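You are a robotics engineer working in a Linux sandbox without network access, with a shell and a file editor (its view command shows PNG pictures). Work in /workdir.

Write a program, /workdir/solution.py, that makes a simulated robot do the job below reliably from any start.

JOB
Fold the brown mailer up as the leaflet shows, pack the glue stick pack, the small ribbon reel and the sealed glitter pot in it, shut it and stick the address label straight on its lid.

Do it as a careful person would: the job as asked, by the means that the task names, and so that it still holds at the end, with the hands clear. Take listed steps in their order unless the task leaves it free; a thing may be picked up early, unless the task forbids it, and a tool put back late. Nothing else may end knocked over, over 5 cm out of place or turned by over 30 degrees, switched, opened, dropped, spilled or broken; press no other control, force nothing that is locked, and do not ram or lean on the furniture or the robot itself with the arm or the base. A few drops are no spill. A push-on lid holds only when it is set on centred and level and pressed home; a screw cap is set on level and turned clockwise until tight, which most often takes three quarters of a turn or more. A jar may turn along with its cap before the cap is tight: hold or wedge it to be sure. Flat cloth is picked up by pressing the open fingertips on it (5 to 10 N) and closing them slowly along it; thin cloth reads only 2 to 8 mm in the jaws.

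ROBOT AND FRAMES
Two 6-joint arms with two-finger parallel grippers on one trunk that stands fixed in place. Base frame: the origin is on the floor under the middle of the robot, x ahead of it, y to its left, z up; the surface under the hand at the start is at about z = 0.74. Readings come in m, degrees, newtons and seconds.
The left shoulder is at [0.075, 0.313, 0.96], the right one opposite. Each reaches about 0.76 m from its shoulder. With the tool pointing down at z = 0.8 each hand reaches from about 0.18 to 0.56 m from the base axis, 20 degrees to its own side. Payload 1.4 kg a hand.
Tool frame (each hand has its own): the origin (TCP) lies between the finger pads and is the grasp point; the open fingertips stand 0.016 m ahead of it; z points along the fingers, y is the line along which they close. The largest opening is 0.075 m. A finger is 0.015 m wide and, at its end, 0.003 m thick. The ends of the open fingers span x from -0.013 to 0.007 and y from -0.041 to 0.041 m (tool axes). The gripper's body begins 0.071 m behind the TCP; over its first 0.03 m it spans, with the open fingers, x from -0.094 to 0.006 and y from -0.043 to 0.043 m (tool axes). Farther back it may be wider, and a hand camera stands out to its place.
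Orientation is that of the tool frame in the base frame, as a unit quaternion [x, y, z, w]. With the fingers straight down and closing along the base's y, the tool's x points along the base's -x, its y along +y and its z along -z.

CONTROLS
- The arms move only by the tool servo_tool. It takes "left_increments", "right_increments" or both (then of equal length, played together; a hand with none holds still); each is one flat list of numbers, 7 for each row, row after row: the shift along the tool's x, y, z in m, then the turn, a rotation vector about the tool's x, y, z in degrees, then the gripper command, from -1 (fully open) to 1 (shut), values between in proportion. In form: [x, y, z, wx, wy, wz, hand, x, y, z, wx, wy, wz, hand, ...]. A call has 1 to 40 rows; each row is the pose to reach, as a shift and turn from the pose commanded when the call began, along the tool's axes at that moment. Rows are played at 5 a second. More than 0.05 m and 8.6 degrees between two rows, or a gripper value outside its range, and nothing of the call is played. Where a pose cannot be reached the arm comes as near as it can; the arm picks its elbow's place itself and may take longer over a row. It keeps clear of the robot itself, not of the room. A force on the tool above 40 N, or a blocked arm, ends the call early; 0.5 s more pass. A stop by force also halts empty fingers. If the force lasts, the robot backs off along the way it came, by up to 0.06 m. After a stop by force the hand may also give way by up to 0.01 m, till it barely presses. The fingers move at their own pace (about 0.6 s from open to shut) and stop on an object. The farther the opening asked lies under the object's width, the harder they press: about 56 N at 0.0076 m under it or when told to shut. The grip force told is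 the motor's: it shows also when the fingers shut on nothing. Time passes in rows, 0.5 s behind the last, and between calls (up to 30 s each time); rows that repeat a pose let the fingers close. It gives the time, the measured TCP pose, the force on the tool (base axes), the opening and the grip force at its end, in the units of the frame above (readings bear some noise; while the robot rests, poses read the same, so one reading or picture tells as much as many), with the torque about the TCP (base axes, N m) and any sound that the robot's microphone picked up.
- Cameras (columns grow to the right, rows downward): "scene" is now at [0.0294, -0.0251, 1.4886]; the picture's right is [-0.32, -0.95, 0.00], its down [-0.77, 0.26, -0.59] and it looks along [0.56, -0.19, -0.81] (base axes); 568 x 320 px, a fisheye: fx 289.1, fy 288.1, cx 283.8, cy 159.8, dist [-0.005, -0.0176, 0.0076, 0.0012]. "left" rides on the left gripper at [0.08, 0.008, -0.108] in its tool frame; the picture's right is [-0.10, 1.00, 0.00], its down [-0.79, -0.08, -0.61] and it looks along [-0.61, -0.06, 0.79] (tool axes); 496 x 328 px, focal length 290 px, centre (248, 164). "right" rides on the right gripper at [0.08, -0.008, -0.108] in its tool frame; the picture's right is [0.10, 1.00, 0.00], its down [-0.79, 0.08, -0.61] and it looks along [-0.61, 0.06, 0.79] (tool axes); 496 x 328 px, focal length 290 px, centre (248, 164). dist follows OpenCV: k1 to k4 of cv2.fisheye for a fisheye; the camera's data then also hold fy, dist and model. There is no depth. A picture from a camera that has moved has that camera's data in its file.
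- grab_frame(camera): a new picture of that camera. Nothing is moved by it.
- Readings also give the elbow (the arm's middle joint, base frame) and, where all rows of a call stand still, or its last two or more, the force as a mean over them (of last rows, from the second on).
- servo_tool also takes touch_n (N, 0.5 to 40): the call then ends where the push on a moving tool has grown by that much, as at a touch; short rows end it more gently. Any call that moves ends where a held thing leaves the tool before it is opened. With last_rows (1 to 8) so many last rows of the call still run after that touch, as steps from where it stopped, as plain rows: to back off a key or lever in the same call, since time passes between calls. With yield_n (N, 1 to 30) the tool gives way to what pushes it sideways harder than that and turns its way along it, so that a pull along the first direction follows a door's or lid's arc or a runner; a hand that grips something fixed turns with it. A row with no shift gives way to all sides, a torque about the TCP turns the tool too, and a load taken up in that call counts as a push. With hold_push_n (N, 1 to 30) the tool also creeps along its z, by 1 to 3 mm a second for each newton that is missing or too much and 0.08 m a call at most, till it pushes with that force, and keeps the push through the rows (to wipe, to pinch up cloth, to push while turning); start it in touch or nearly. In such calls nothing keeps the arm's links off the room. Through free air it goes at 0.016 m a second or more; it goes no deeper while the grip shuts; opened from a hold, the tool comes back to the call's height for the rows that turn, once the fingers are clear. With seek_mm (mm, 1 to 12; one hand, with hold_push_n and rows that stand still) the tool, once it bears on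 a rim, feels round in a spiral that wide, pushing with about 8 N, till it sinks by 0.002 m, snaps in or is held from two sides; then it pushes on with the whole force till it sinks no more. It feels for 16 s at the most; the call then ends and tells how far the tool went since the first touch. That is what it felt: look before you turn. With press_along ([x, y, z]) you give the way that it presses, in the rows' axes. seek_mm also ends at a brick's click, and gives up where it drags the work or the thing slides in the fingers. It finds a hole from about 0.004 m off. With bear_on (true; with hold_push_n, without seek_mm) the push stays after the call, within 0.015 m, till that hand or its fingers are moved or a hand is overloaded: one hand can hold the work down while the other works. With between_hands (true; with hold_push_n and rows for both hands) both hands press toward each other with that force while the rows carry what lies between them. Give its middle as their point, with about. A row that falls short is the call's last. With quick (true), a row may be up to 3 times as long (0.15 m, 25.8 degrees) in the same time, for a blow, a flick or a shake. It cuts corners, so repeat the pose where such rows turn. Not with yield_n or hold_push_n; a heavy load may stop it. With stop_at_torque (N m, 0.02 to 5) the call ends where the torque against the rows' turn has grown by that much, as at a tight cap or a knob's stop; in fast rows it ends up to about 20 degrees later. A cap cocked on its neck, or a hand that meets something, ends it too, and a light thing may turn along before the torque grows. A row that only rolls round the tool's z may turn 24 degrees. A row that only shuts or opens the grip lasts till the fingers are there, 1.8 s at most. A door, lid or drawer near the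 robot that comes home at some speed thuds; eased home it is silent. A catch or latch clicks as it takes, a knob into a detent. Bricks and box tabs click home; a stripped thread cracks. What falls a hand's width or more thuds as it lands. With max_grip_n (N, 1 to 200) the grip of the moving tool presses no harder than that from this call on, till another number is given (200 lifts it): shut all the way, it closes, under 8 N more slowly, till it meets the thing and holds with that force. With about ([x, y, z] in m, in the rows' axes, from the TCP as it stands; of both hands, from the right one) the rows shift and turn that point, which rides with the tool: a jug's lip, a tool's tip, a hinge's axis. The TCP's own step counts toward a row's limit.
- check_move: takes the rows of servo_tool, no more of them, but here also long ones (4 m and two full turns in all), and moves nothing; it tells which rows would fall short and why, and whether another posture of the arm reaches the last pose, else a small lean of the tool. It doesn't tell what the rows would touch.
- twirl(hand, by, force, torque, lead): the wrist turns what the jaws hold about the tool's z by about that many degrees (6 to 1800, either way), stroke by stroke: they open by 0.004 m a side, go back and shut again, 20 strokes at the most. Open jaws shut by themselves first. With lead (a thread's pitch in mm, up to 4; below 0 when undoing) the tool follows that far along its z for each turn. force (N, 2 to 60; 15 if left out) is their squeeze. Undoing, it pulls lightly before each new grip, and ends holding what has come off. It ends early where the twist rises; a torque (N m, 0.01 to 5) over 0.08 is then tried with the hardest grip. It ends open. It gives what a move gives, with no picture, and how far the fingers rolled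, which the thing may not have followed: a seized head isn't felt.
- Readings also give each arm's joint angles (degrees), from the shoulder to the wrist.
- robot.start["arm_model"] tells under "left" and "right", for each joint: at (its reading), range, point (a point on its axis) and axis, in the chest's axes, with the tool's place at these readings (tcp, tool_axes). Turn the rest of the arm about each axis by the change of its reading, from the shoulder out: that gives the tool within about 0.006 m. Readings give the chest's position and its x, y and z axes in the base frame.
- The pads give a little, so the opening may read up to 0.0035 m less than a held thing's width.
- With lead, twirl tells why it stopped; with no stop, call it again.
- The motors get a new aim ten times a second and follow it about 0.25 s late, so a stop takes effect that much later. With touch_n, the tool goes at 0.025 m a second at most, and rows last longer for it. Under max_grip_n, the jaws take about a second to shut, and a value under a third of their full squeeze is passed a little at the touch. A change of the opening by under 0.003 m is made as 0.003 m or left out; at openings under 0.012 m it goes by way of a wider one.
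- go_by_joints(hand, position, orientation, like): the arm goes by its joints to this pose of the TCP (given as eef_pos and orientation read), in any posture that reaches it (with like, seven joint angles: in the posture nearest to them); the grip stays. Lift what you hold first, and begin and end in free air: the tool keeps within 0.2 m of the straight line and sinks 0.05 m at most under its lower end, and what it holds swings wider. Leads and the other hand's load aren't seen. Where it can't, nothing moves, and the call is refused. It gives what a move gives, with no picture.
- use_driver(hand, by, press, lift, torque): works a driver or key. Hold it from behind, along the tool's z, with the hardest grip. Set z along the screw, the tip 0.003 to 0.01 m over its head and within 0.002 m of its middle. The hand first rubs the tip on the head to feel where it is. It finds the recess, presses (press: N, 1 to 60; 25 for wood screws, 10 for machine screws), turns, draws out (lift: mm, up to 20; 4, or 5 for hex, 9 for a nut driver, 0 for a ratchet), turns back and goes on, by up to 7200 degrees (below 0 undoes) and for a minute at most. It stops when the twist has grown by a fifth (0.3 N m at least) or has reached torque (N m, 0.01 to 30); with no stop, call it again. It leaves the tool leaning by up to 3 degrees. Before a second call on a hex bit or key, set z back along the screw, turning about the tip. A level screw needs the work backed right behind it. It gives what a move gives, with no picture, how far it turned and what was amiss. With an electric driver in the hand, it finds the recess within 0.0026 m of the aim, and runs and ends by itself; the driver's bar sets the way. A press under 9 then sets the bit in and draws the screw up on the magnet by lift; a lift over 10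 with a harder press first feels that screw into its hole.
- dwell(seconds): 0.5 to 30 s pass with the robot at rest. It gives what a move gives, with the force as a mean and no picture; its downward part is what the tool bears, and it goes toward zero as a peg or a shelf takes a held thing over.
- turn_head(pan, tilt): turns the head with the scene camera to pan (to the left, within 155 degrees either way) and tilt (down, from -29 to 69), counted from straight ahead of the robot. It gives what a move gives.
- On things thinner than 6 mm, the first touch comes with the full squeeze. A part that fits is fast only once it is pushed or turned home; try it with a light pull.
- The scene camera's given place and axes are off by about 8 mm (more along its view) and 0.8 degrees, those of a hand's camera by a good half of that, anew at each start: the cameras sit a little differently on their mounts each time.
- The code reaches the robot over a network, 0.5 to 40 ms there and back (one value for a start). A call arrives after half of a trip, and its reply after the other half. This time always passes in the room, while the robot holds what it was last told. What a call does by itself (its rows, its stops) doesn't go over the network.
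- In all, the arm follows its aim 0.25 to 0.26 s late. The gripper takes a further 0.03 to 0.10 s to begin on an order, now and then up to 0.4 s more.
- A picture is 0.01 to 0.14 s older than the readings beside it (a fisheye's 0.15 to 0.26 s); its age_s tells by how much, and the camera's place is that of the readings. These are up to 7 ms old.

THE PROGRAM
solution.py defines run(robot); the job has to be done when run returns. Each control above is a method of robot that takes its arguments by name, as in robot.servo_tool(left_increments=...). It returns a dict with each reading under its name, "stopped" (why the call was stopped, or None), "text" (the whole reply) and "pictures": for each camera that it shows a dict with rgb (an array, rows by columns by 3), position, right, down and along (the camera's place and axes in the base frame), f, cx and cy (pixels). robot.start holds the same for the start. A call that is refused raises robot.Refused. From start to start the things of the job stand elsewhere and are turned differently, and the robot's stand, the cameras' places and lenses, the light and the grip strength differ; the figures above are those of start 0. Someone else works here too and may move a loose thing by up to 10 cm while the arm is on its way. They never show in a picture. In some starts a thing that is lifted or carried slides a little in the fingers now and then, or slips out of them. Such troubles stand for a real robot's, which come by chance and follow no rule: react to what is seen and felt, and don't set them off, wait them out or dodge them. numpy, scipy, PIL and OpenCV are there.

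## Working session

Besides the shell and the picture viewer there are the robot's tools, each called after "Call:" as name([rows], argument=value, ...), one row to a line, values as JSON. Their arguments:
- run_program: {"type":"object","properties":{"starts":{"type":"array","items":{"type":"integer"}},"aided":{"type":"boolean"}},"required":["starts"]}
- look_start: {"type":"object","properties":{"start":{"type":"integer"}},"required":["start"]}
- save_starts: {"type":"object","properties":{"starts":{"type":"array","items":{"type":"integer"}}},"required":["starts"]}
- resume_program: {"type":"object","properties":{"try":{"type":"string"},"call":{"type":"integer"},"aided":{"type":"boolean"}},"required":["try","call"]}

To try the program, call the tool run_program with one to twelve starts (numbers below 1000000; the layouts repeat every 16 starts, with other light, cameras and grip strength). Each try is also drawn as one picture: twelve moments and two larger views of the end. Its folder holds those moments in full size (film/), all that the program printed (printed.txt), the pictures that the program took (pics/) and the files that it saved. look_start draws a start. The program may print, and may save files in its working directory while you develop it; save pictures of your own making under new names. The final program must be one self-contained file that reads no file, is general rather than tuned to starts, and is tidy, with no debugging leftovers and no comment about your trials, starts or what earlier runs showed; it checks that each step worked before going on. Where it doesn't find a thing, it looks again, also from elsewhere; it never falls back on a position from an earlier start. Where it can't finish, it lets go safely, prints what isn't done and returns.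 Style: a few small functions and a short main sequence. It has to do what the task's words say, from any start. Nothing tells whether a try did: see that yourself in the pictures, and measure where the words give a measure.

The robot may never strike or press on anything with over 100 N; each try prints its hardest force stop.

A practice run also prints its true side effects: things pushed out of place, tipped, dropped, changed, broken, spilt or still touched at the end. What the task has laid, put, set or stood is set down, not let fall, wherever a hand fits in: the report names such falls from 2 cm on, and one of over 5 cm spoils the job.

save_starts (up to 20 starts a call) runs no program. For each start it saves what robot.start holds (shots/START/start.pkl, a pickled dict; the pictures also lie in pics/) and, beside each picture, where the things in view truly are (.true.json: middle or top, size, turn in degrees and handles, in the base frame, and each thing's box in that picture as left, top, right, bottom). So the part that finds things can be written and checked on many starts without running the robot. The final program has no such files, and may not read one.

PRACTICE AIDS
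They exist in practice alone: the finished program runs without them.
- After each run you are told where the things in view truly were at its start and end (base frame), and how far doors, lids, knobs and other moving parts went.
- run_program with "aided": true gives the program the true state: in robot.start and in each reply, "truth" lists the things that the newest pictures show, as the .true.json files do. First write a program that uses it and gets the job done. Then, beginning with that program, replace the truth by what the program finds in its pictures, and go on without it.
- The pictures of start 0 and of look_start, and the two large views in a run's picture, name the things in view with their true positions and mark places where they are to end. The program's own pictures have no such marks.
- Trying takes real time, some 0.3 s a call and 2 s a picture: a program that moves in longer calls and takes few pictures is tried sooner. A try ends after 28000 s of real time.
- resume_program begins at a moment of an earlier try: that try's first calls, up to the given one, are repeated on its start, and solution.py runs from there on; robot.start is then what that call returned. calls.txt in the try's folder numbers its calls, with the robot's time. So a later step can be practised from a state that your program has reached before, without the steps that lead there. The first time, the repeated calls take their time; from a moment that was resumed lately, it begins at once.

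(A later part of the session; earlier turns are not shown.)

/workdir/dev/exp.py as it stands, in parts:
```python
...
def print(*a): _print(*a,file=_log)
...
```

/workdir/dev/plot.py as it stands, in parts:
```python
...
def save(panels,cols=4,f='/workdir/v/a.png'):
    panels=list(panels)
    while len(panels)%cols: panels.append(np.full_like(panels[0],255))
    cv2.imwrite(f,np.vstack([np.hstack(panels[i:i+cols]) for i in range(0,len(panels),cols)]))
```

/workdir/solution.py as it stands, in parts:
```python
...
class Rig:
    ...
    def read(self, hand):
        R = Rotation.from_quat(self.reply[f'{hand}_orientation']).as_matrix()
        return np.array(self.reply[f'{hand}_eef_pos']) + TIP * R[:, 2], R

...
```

```bash
cd /workdir; cat > dev/packed.py <<'E'
import sys,glob,json,numpy as np,cv2
from PIL import Image,ImageDraw
run=sys.argv[1]; ds=sorted(glob.glob(f'/workdir/runs/{run}_start*'),key=lambda d:int(d.split('start')[1]))
im=Image.new('RGB',(4*400,3*300)); im2=Image.new('RGB',(3*568,4*240))
for i,d in enumerate(ds):
    fs=sorted(glob.glob(d+'/pics/*_scene.png'))
    best=None
    for f in fs[::-1]:
        a=np.array(Image.open(f).convert('RGB')); h=cv2.cvtColor(a,cv2.COLOR_RGB2HSV)
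        m=((h[...,0]>70)&(h[...,0]<100)&(h[...,1]>110)&(h[...,2]>40))[80:200,220:380]
        if m.sum()>15: best=f;break
    a=Image.open(best).crop((200,70,400,220)).resize((400,300),Image.LANCZOS); ImageDraw.Draw(a).text((4,4),d.split('_')[-1]+' '+best.split('/')[-1],fill='yellow'); im.paste(a,((i%4)*400,(i//4)*300))
    b=Image.open(sorted(glob.glob(d+'/film/*.png'))[-1]).convert('RGB').resize((568,320)).crop((0,20,568,260)); ImageDraw.Draw(b).text((4,4),d.split('_')[-1],fill='yellow'); im2.paste(b,((i%3)*568,(i//3)*240))
im.save('/tmp/packed.png'); im2.save('/tmp/last.png')
E
python3 dev/packed.py 111
```

```text
(no output)
```

View /tmp/packed.png

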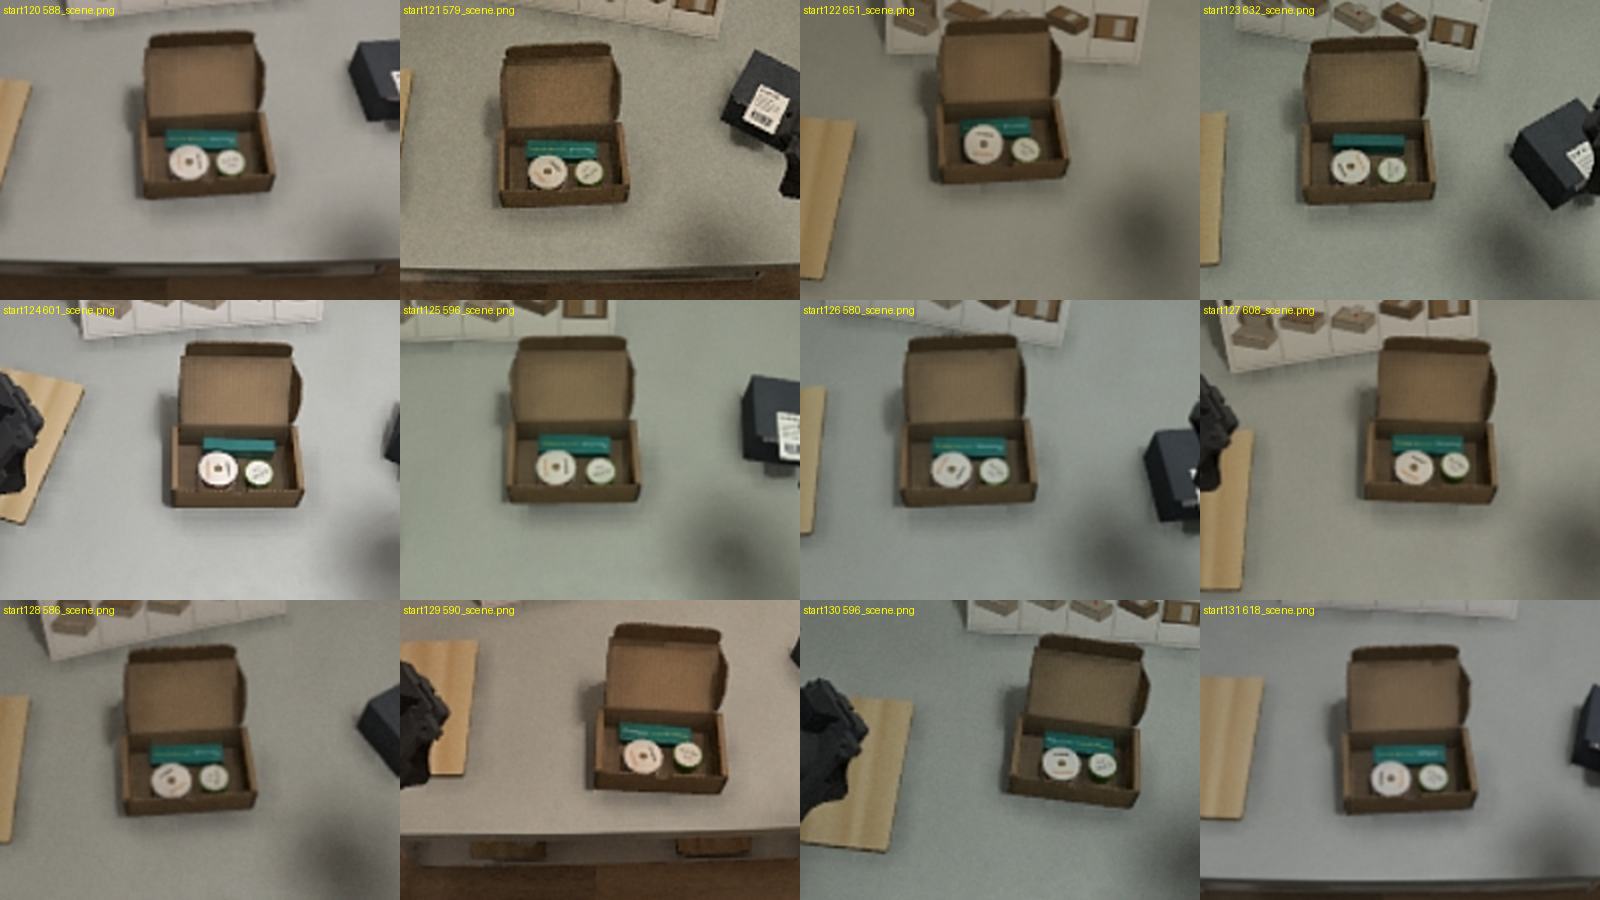

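View /tmp/last.png

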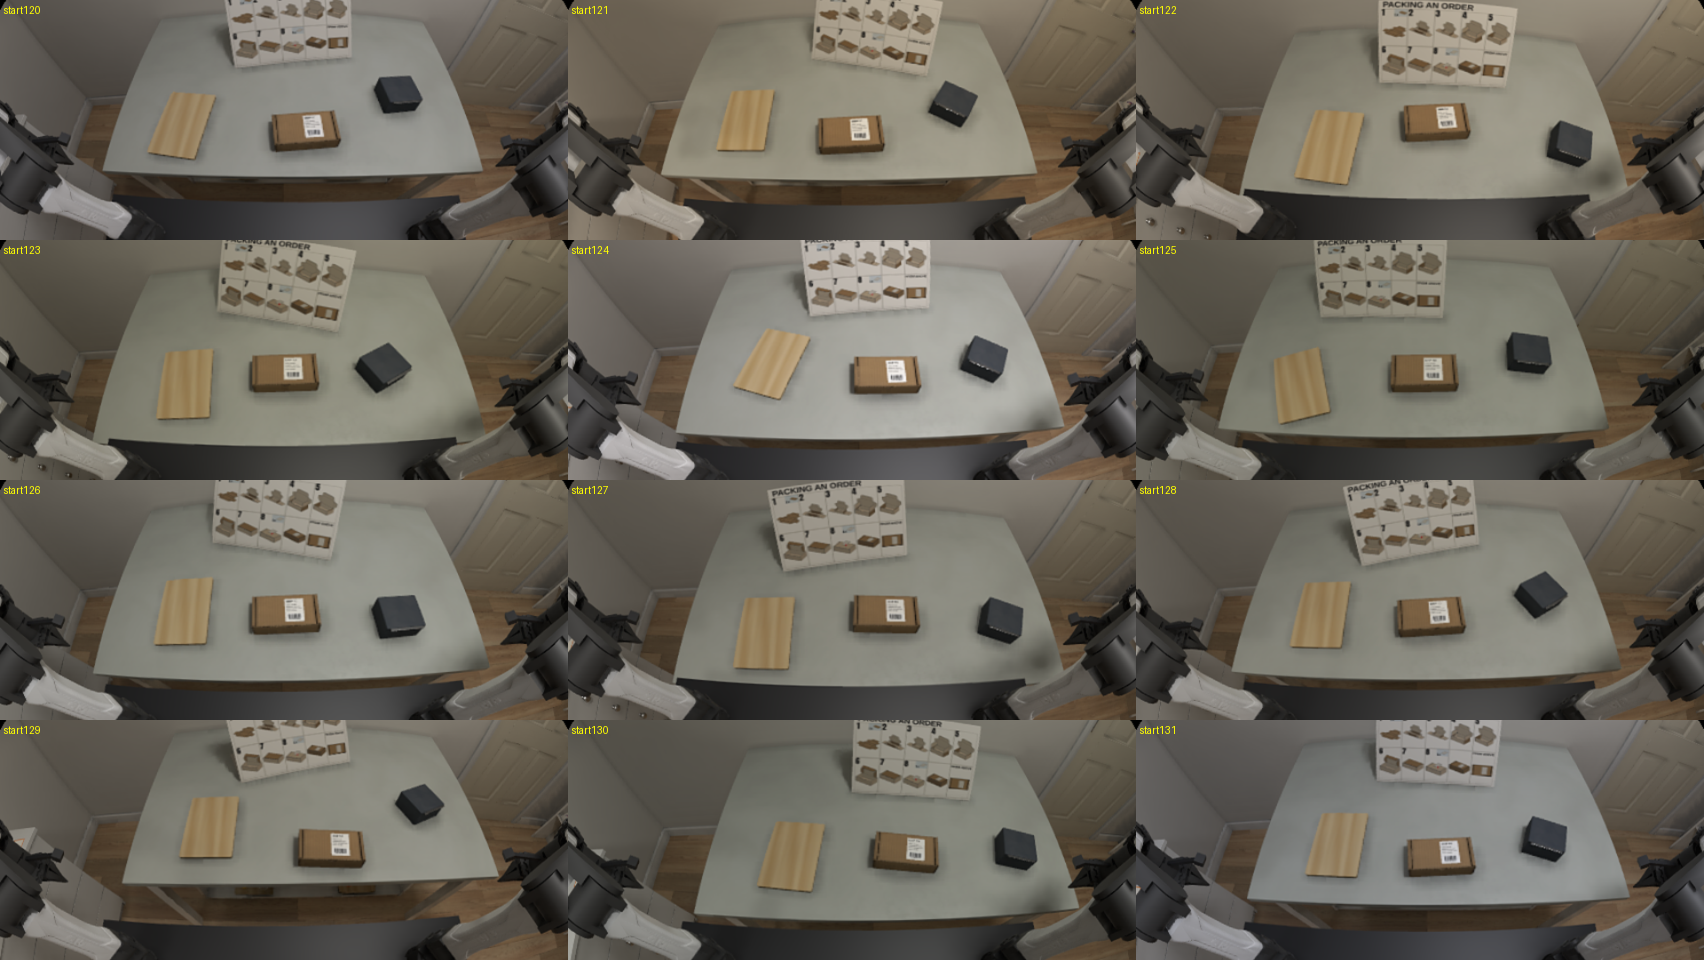

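```bash
cd /workdir; ls src; sed -n '/^def stick_label/,/^JOB/p' solution.py | head -80; grep -n "LABEL" solution.py | head -40; ls runs/111_start122/pics/*.png | xargs -n1 basename | tail -42 | tr '\n' ' '
```

```text
10_geometry.py
20_arm.py
30_mailer.py
40_vision.py
45_things.py
50_rig.py
60_shift.py
70_fold.py
75_sides.py
80_lid.py
85_pack.py
88_label.py
89_job.py
90_main.py
def stick_label(rig):
    if 'right' not in rig.load and not label_on_lid(rig):
        peel_label(rig)
    if 'right' in rig.load:
        lay_label(rig, *line_up_label(rig))
    rub_label(rig)
    if not label_on_lid(rig):
        raise Trouble('the label is not on the lid')


# Each step names the creases that are measured after it, with the least angles that they have to show.
TRIES = 4
Step = namedtuple('Step', 'name action arguments goals')
JOB = [
541:LABEL = Thing('label', block(0.05, 0.075, 0), lambda warm, yellow: warm == np.inf, 0, (0.002, 20, 2, 2))
618:    rim = (outward + np.tile(np.linspace(-0.9, 0.9, 10), 4)[:, None] * np.cross(Z, outward)) * LABEL.corners.max(0)
1674:LABEL_U = 0.02    # the leaflet shows the label this far to the right of the lid's middle
1688:    return Way(mailer.at(LABEL_U + 0.004 + shift[0], v + shift[1], LID_TOP + height), pincer(mailer, DIP, swing), step=0.005)
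1729:    seen = search(rig, LABEL, [0.45, -0.35, TABLE + FEEDER_TOP], 0.3)
1751:    return rig.spot_label('left', overlook_lid(rig).at(LABEL_U, 0, LID_TOP), rig.known.pose[2])
1779:    hold = touching(mailer.at(LABEL_U, 0.02, LID_TOP), mailer.tool(-30, 0, 270))
1792:        dab = touching(mailer.at(LABEL_U + u, v, LID_TOP), mailer.tool(-20, -10, 270))
522_right.png 528_left.png 551_scene.png 552_left.png 553_right.png 556_left.png 574_scene.png 575_left.png 576_right.png 579_scene.png 582_left.png 585_left.png 600_scene.png 601_left.png 602_right.png 606_scene.png 609_left.png 612_left.png 628_scene.png 629_left.png 630_right.png 633_scene.png 636_left.png 651_scene.png 652_left.png 653_right.png 657_left.png 689_scene.png 690_left.png 691_right.png 694_left.png 695_left.png 698_scene.png 701_right.png 710_left.png 714_left.png 717_left.png 737_left.png 738_left.png 741_scene.png 742_left.png 743_right.png 
```

```bash
cd /workdir; ls *.png dev/*.png /tmp/*leaf* 2>/dev/null | head -30
```

```text
tmp_a.png
tmp_pl.png
```

```bash
cd /workdir; python3 - <<'E'
from PIL import Image,ImageDraw
d='runs/111_start122/pics/'
fs=['612_left','628_scene','629_left','652_left','657_left','694_left']
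im=Image.new('RGB',(3*496,2*328))
for i,f in enumerate(fs):
    a=Image.open(d+f+'.png').convert('RGB')
    if 'scene' in f: a=a.crop((200,70,400,202)).resize((496,328),Image.LANCZOS)
    ImageDraw.Draw(a).text((4,4),f,fill='yellow'); im.paste(a,((i%3)*496,(i//3)*328))
im.save('/tmp/a.png')
E
cat src/85_pack.py
```

```text
# ---------------------------------------------------------------- packing

BEDS = {PACK.name: (0.0, 0.029), REEL.name: (-0.024, -0.001), POT.name: (0.037, -0.003)}


def search(rig, thing, near, reach):
    """Look for a thing with the scene camera, turned this way and that; None if it isn't seen."""
    for pan, tilt in (0, 62), (25 * np.sign(near[1]), 60), (45 * np.sign(near[1]), 50):
        rig.turn_head(pan, tilt)
        seen = rig.spot('scene', thing, near, reach)
        if seen:
            return seen
    return None


def hovering(thing, way):
    """The way from which the hand's camera sees a thing, clear of the fingers, that is to be taken in this way."""
    return Way(way.tip + way.R @ [0.8 * thing.corners.max() - 0.03, 0, -0.1], way.R, OPEN)


def grasp_of(rig, thing, seen):
    """The way to take an item, with the lowest corner of the fingers just over the table, and the lean of the tool in it."""
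    home, opening = np.degrees(np.arctan2(*(shoulder('left') - seen.centre)[1::-1])), min(OPEN, np.ptp(thing.corners[:, 0]) + 0.03)
    if thing is PACK:
        tools = [(seen.yaw + turn, lean, tilt, abs(lean - 15) / 3 + abs(tilt) / 2) for turn in (-90, 90) for lean in (-15, 0, 15, 30) for tilt in (-15, 0, 15)]
    else:
        tools = [(home + turn, lean, 0, abs(lean - 22) / 2 + abs(turn) / 15 + 6 * (lean < 12))
                 for turn in range(-100, 101, 20) for lean in (-20, -10, 0, 12, 22, 32)]
    choices = []
    for heading, lean, tilt, cost in tools:
        R = leaning(heading, lean, tilt)
        tip = np.r_[seen.centre[:2] + (0.007 * R[:, 2] + 0.004 * R[:, 0])[:2], TABLE + 0.002 + np.abs(R[2, :2]) @ [0.006, opening / 2]]
        way = Way(tip, R, opening, step=0.012)
        over = hovering(thing, way)
        cost += 200 * max(0, STAND[0] + 0.02 - (over.tip + R @ [0.08, 0, -0.124])[0]) + np.linalg.norm(spin_between(rig.pose('left')[1], R)) / 50
        choices.append((rig.ease('left', [way, over]) - cost, way, lean))
    return max(choices, key=lambda choice: choice[0])[1:]


def watch(rig, thing, seen):
    """Look at an item with the left camera till two pictures show it in the same place."""
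    height = seen.centre[2]
    for _ in range(4):
        rig.arrive({'left': [hovering(thing, grasp_of(rig, thing, seen)[0])]})
        before, seen = seen, rig.spot('left', thing, [*seen.centre[:2], height], 0.14)
        if not seen:
            raise Trouble(f'the {thing.name} is no longer there')
        if np.linalg.norm((seen.centre - before.centre)[:2]) < 0.006 and (thing is not PACK or abs(sind(seen.yaw - before.yaw)) < 0.15):
            break
    return seen


def pick(rig, thing, seen):
    """Take an item with the left hand."""
    way, lean = grasp_of(rig, thing, watch(rig, thing, seen))
    rig.move({'left': [backed(way, 0.05)._replace(step=0.03), raised(way, 0.016)._replace(step=0.012), way._replace(step=0.004)]})
    floor = rig.pose('left')[0][2] - way.tip[2]
    if floor > 0.019:
        raise Trouble(f'a finger landed on the {thing.name}')
    way = way._replace(tip=way.tip + (max(0, floor) + 0.001) * Z)
    rig.move({'left': [way]})
    if not (0.04 if thing is REEL else 0.012) < rig.grip('left', 0, max_grip_n=20) < np.ptp(thing.corners[:, 0]) + 0.009:
        rig.grip('left', way.opening)
        raise Trouble(f'the {thing.name} was missed')
    rig.load['left'] = Load(way, lean)
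    rig.arrive({'left': [Way(way.tip + 0.02 * Z, way.R, step=0.015), Way(way.tip + 0.075 * Z, way.R)]})


def inside(mailer, point):
    return np.all(np.abs((point - mailer.origin) @ mailer.axes[:, :2]) < [0.08, 0.05])


def lay_in(rig, thing):
    """Bring the held item in over the front wall, feel for the floor clear of those that lie there, and set it down in its place."""
    mailer, (u, v), lean = rig.mailer(), BEDS[thing.name], rig.load['left'].angle
    R = leaning(rig.known.pose[2] + 180, max(0, lean), -18) if thing is PACK else leaning(rig.known.pose[2] + 270, max(12, lean))
    way = lambda u, v, w, step, opening=0.: Way(mailer.at(u, v, w), R, opening, step=step)
    rig.arrive({'left': [way(u / 2, -0.08, 0.085, 0.03), way(u / 2, -0.002, 0.082, 0.02), way(u / 2, -0.002, 0.048, 0.012)]})
    if rig.width('left') < 0.01:
        raise Trouble(f'the {thing.name} slipped out')
    for short in 0.014, 0.022:
        rig.move({'left': [way(u, v - short, 0.044, 0.012), way(u, v - short, 0.026, 0.012), way(u, v - short, 0.005, 0.005)]})
        floor = rig.pose('left')[0][2] - TABLE
        if floor < 0.023:
            break
    rig.move({'left': [way(u, v - short, floor + 0.007, 0.005), way(u, v, floor + 0.007, 0.005), way(u, v, floor - 0.002, 0.005)]})
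    opening = rig.width('left') + 0.008
    rig.grip('left', opening, max_grip_n=200)
    rig.load.clear()
    rig.packed.add(thing.name)
    rig.arrive({'left': [way(u, v - 0.003, 0.034, 0.012, opening), way(u / 2, -0.01, 0.07, 0.02, opening), way(u / 2, -0.08, 0.09, 0.04, opening)]})
```

View /tmp/a.png

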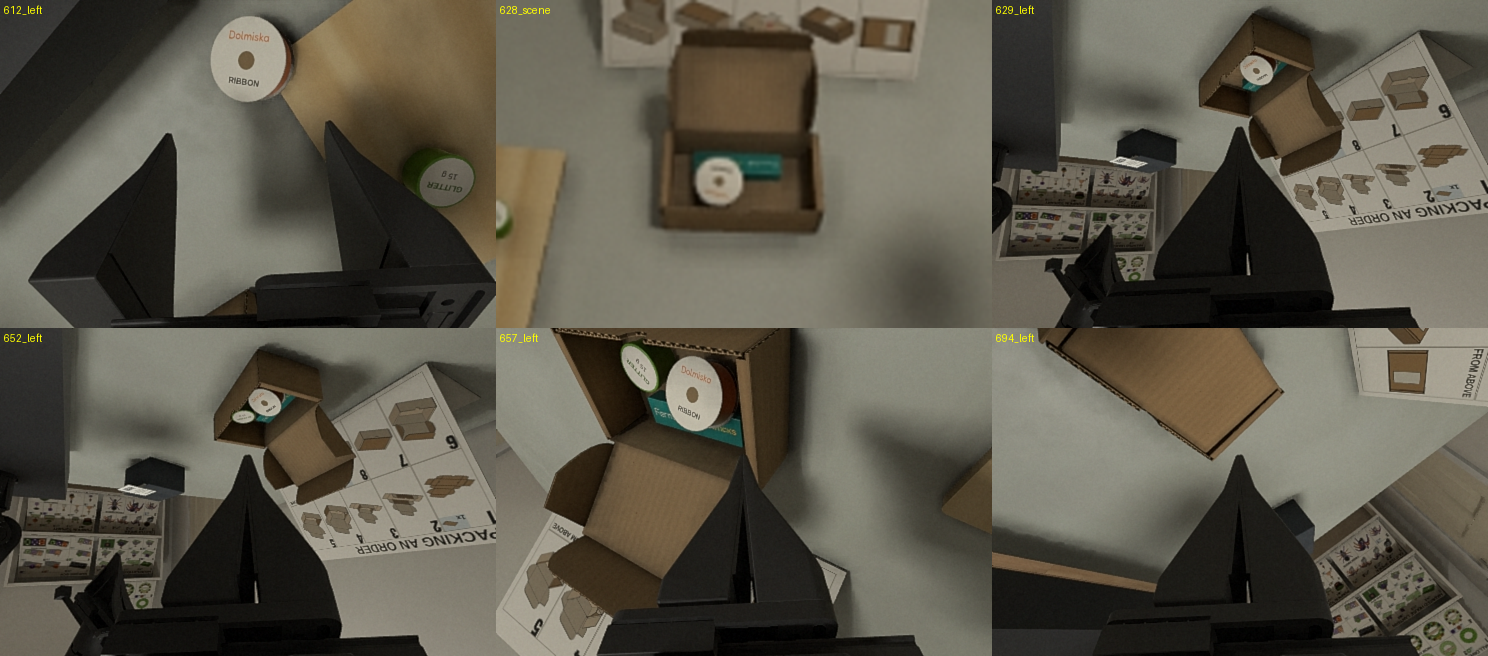

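```bash
cd /workdir; python3 - <<'E'
import ast,re,collections
s=open('solution.py').read(); t=ast.parse(s)
names=collections.Counter(re.findall(r'[A-Za-z_][A-Za-z_0-9]*',s))
defs=[]
for n in ast.walk(t):
    if isinstance(n,(ast.FunctionDef,ast.ClassDef)): defs.append(n.name)
for n in t.body:
    if isinstance(n,ast.Assign):
        for x in ast.walk(n.targets[0]):
            if isinstance(x,ast.Name): defs.append(x.id)
    if isinstance(n,(ast.Import,ast.ImportFrom)):
        defs+= [(a.asname or a.name).split('.')[0] for a in n.names]
print('unused:',[d for d in defs if names[d]<2])
# unused locals / args
for f in ast.walk(t):
    if isinstance(f,ast.FunctionDef):
        st={x.id for x in ast.walk(f) if isinstance(x,ast.Name) and isinstance(x.ctx,ast.Store)}|{a.arg for a in f.args.args}
        ld={x.id for x in ast.walk(f) if isinstance(x,ast.Name) and isinstance(x.ctx,ast.Load)}
        u=[x for x in st-ld if x not in('_','self')]
        if u: print(f.name,u)
print('longest',sorted([(f.end_lineno-f.lineno+1,f.name) for f in ast.walk(t) if isinstance(f,ast.FunctionDef)])[-8:])
print('maxline',max(map(len,s.split('\n'))))
E
grep -n "open(\|print(\|import \|pickle\|json" solution.py; echo; grep -n "#" solution.py | cut -c1-200; sed -n 1,22p solution.py
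```

```text
unused: []
longest [(20, 'bend_back_wall'), (20, 'crease_top'), (22, 'bend_wing'), (22, 'search_pose'), (23, 'start_side'), (24, 'mailer_panels'), (27, 'play'), (28, 'visible_edges')]
maxline 159
7:import re
8:from collections import namedtuple
9:from contextlib import suppress
11:import cv2
12:import numpy as np
13:from scipy.ndimage import map_coordinates
14:from scipy.optimize import least_squares
15:from scipy.spatial.transform import Rotation
1990:        print(f'Gave up because {trouble}. Not done:', ', '.join(step.name for step in undone))
1994:        print(f'The hands may not be clear: {trouble}')

29:# ---------------------------------------------------------------- geometry
91:# ---------------------------------------------------------------- the arms
94:STIFFNESS = np.array([80, 80, 80, 11, 11, 11.])  # N m per radian
95:STAND = np.array([0.15, 0.85])                   # how far forward and up the robot's stand reaches
96:MOST_GIVE = 0.109                                # an arm that stays farther from its command counts as blocked
97:TIP = 0.016                                      # the fingertips stand this far ahead of the TCP
176:# ---------------------------------------------------------------- the mailer
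274:# ---------------------------------------------------------------- fitting the model to pictures
522:# ---------------------------------------------------------------- finding the items and the label
524:# The tint tells the thing's own colour by the logarithms of red to green and of green to blue; the share is
525:# how much of the thing shows it at least, the rest being white. The spread is that of its height and its turns.
632:# ---------------------------------------------------------------- moving and looking
635:FRICTION = np.array([.2, .25, .25, .2, .3, .2])  # degrees by which each joint trails its command
636:FLEX = 0.00025                                   # metres per newton by which the links bend, unseen by the readings
638:Load = namedtuple('Load', 'taken angle')         # the way in which a held thing was taken, and the tool's lean or swing in it
961:# ---------------------------------------------------------------- sliding the blank about
1018:DRAG_RADIUS = 0.115  # the mean distance of the blank's friction from its centre
1116:# ---------------------------------------------------------------- bending creases
1143:CREASE_STIFFNESS = 0.0367  # N m per degree of spring-back and metre of crease
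1144:LEANING = 76               # the back wall rests at this angle till the side walls are rolled
1145:KEPT = 0.6                 # the part of a bend that stays after it has been held
1340:# ---------------------------------------------------------------- rolling the side walls
1454:# ---------------------------------------------------------------- the lid
1551:    else:  # the flap hangs over the front wall, and has to be drawn back by its tip
1578:# ---------------------------------------------------------------- packing
1671:# ---------------------------------------------------------------- the label
1674:LABEL_U = 0.02    # the leaflet shows the label this far to the right of the lid's middle
1675:BITE = 0.014      # how far the label's free end goes between the jaws
1676:DIP = 40          # the slope at which the label is brought onto the lid
1706:            corner = label.at(0.013, BITE + 0.004 - 0.0375, seen.centre[2] - TABLE - 0.002)  # of the fingertips, the one nearest to the feeder
1796:# ---------------------------------------------------------------- the job
1904:        if slipped and (inside(rig.mailer(), seen.centre) if seen else thing is POT):  # in the mailer, the front wall hides the pot's colour
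1932:# Each step names the creases that are measured after it, with the least angles that they have to show.
"""Fold the mailer, pack the three items, shut it and stick the address label on its lid.

Lengths are in metres and angles in degrees. The mailer's own axes are u (to its right), v (from the
front wall to the lid) and w (up). Its pose, its crease angles and the errors of both arms and of all
cameras are estimated together by fitting a model of the blank to the edges seen in the pictures.
"""
import re
from collections import namedtuple
from contextlib import suppress

import cv2
import numpy as np
from scipy.ndimage import map_coordinates
from scipy.optimize import least_squares
from scipy.spatial.transform import Rotation

TABLE = 0.74
SIDE = {'left': 1, 'right': -1}
OTHER = {'left': 'right', 'right': 'left'}
X, Y, Z = np.eye(3)
DOWN = np.diag([-1., 1, -1])
DIRECTIONS = [v / np.linalg.norm(v) for v in np.argwhere(np.ones((3, 3, 3))) - 1 if v.any()]
```

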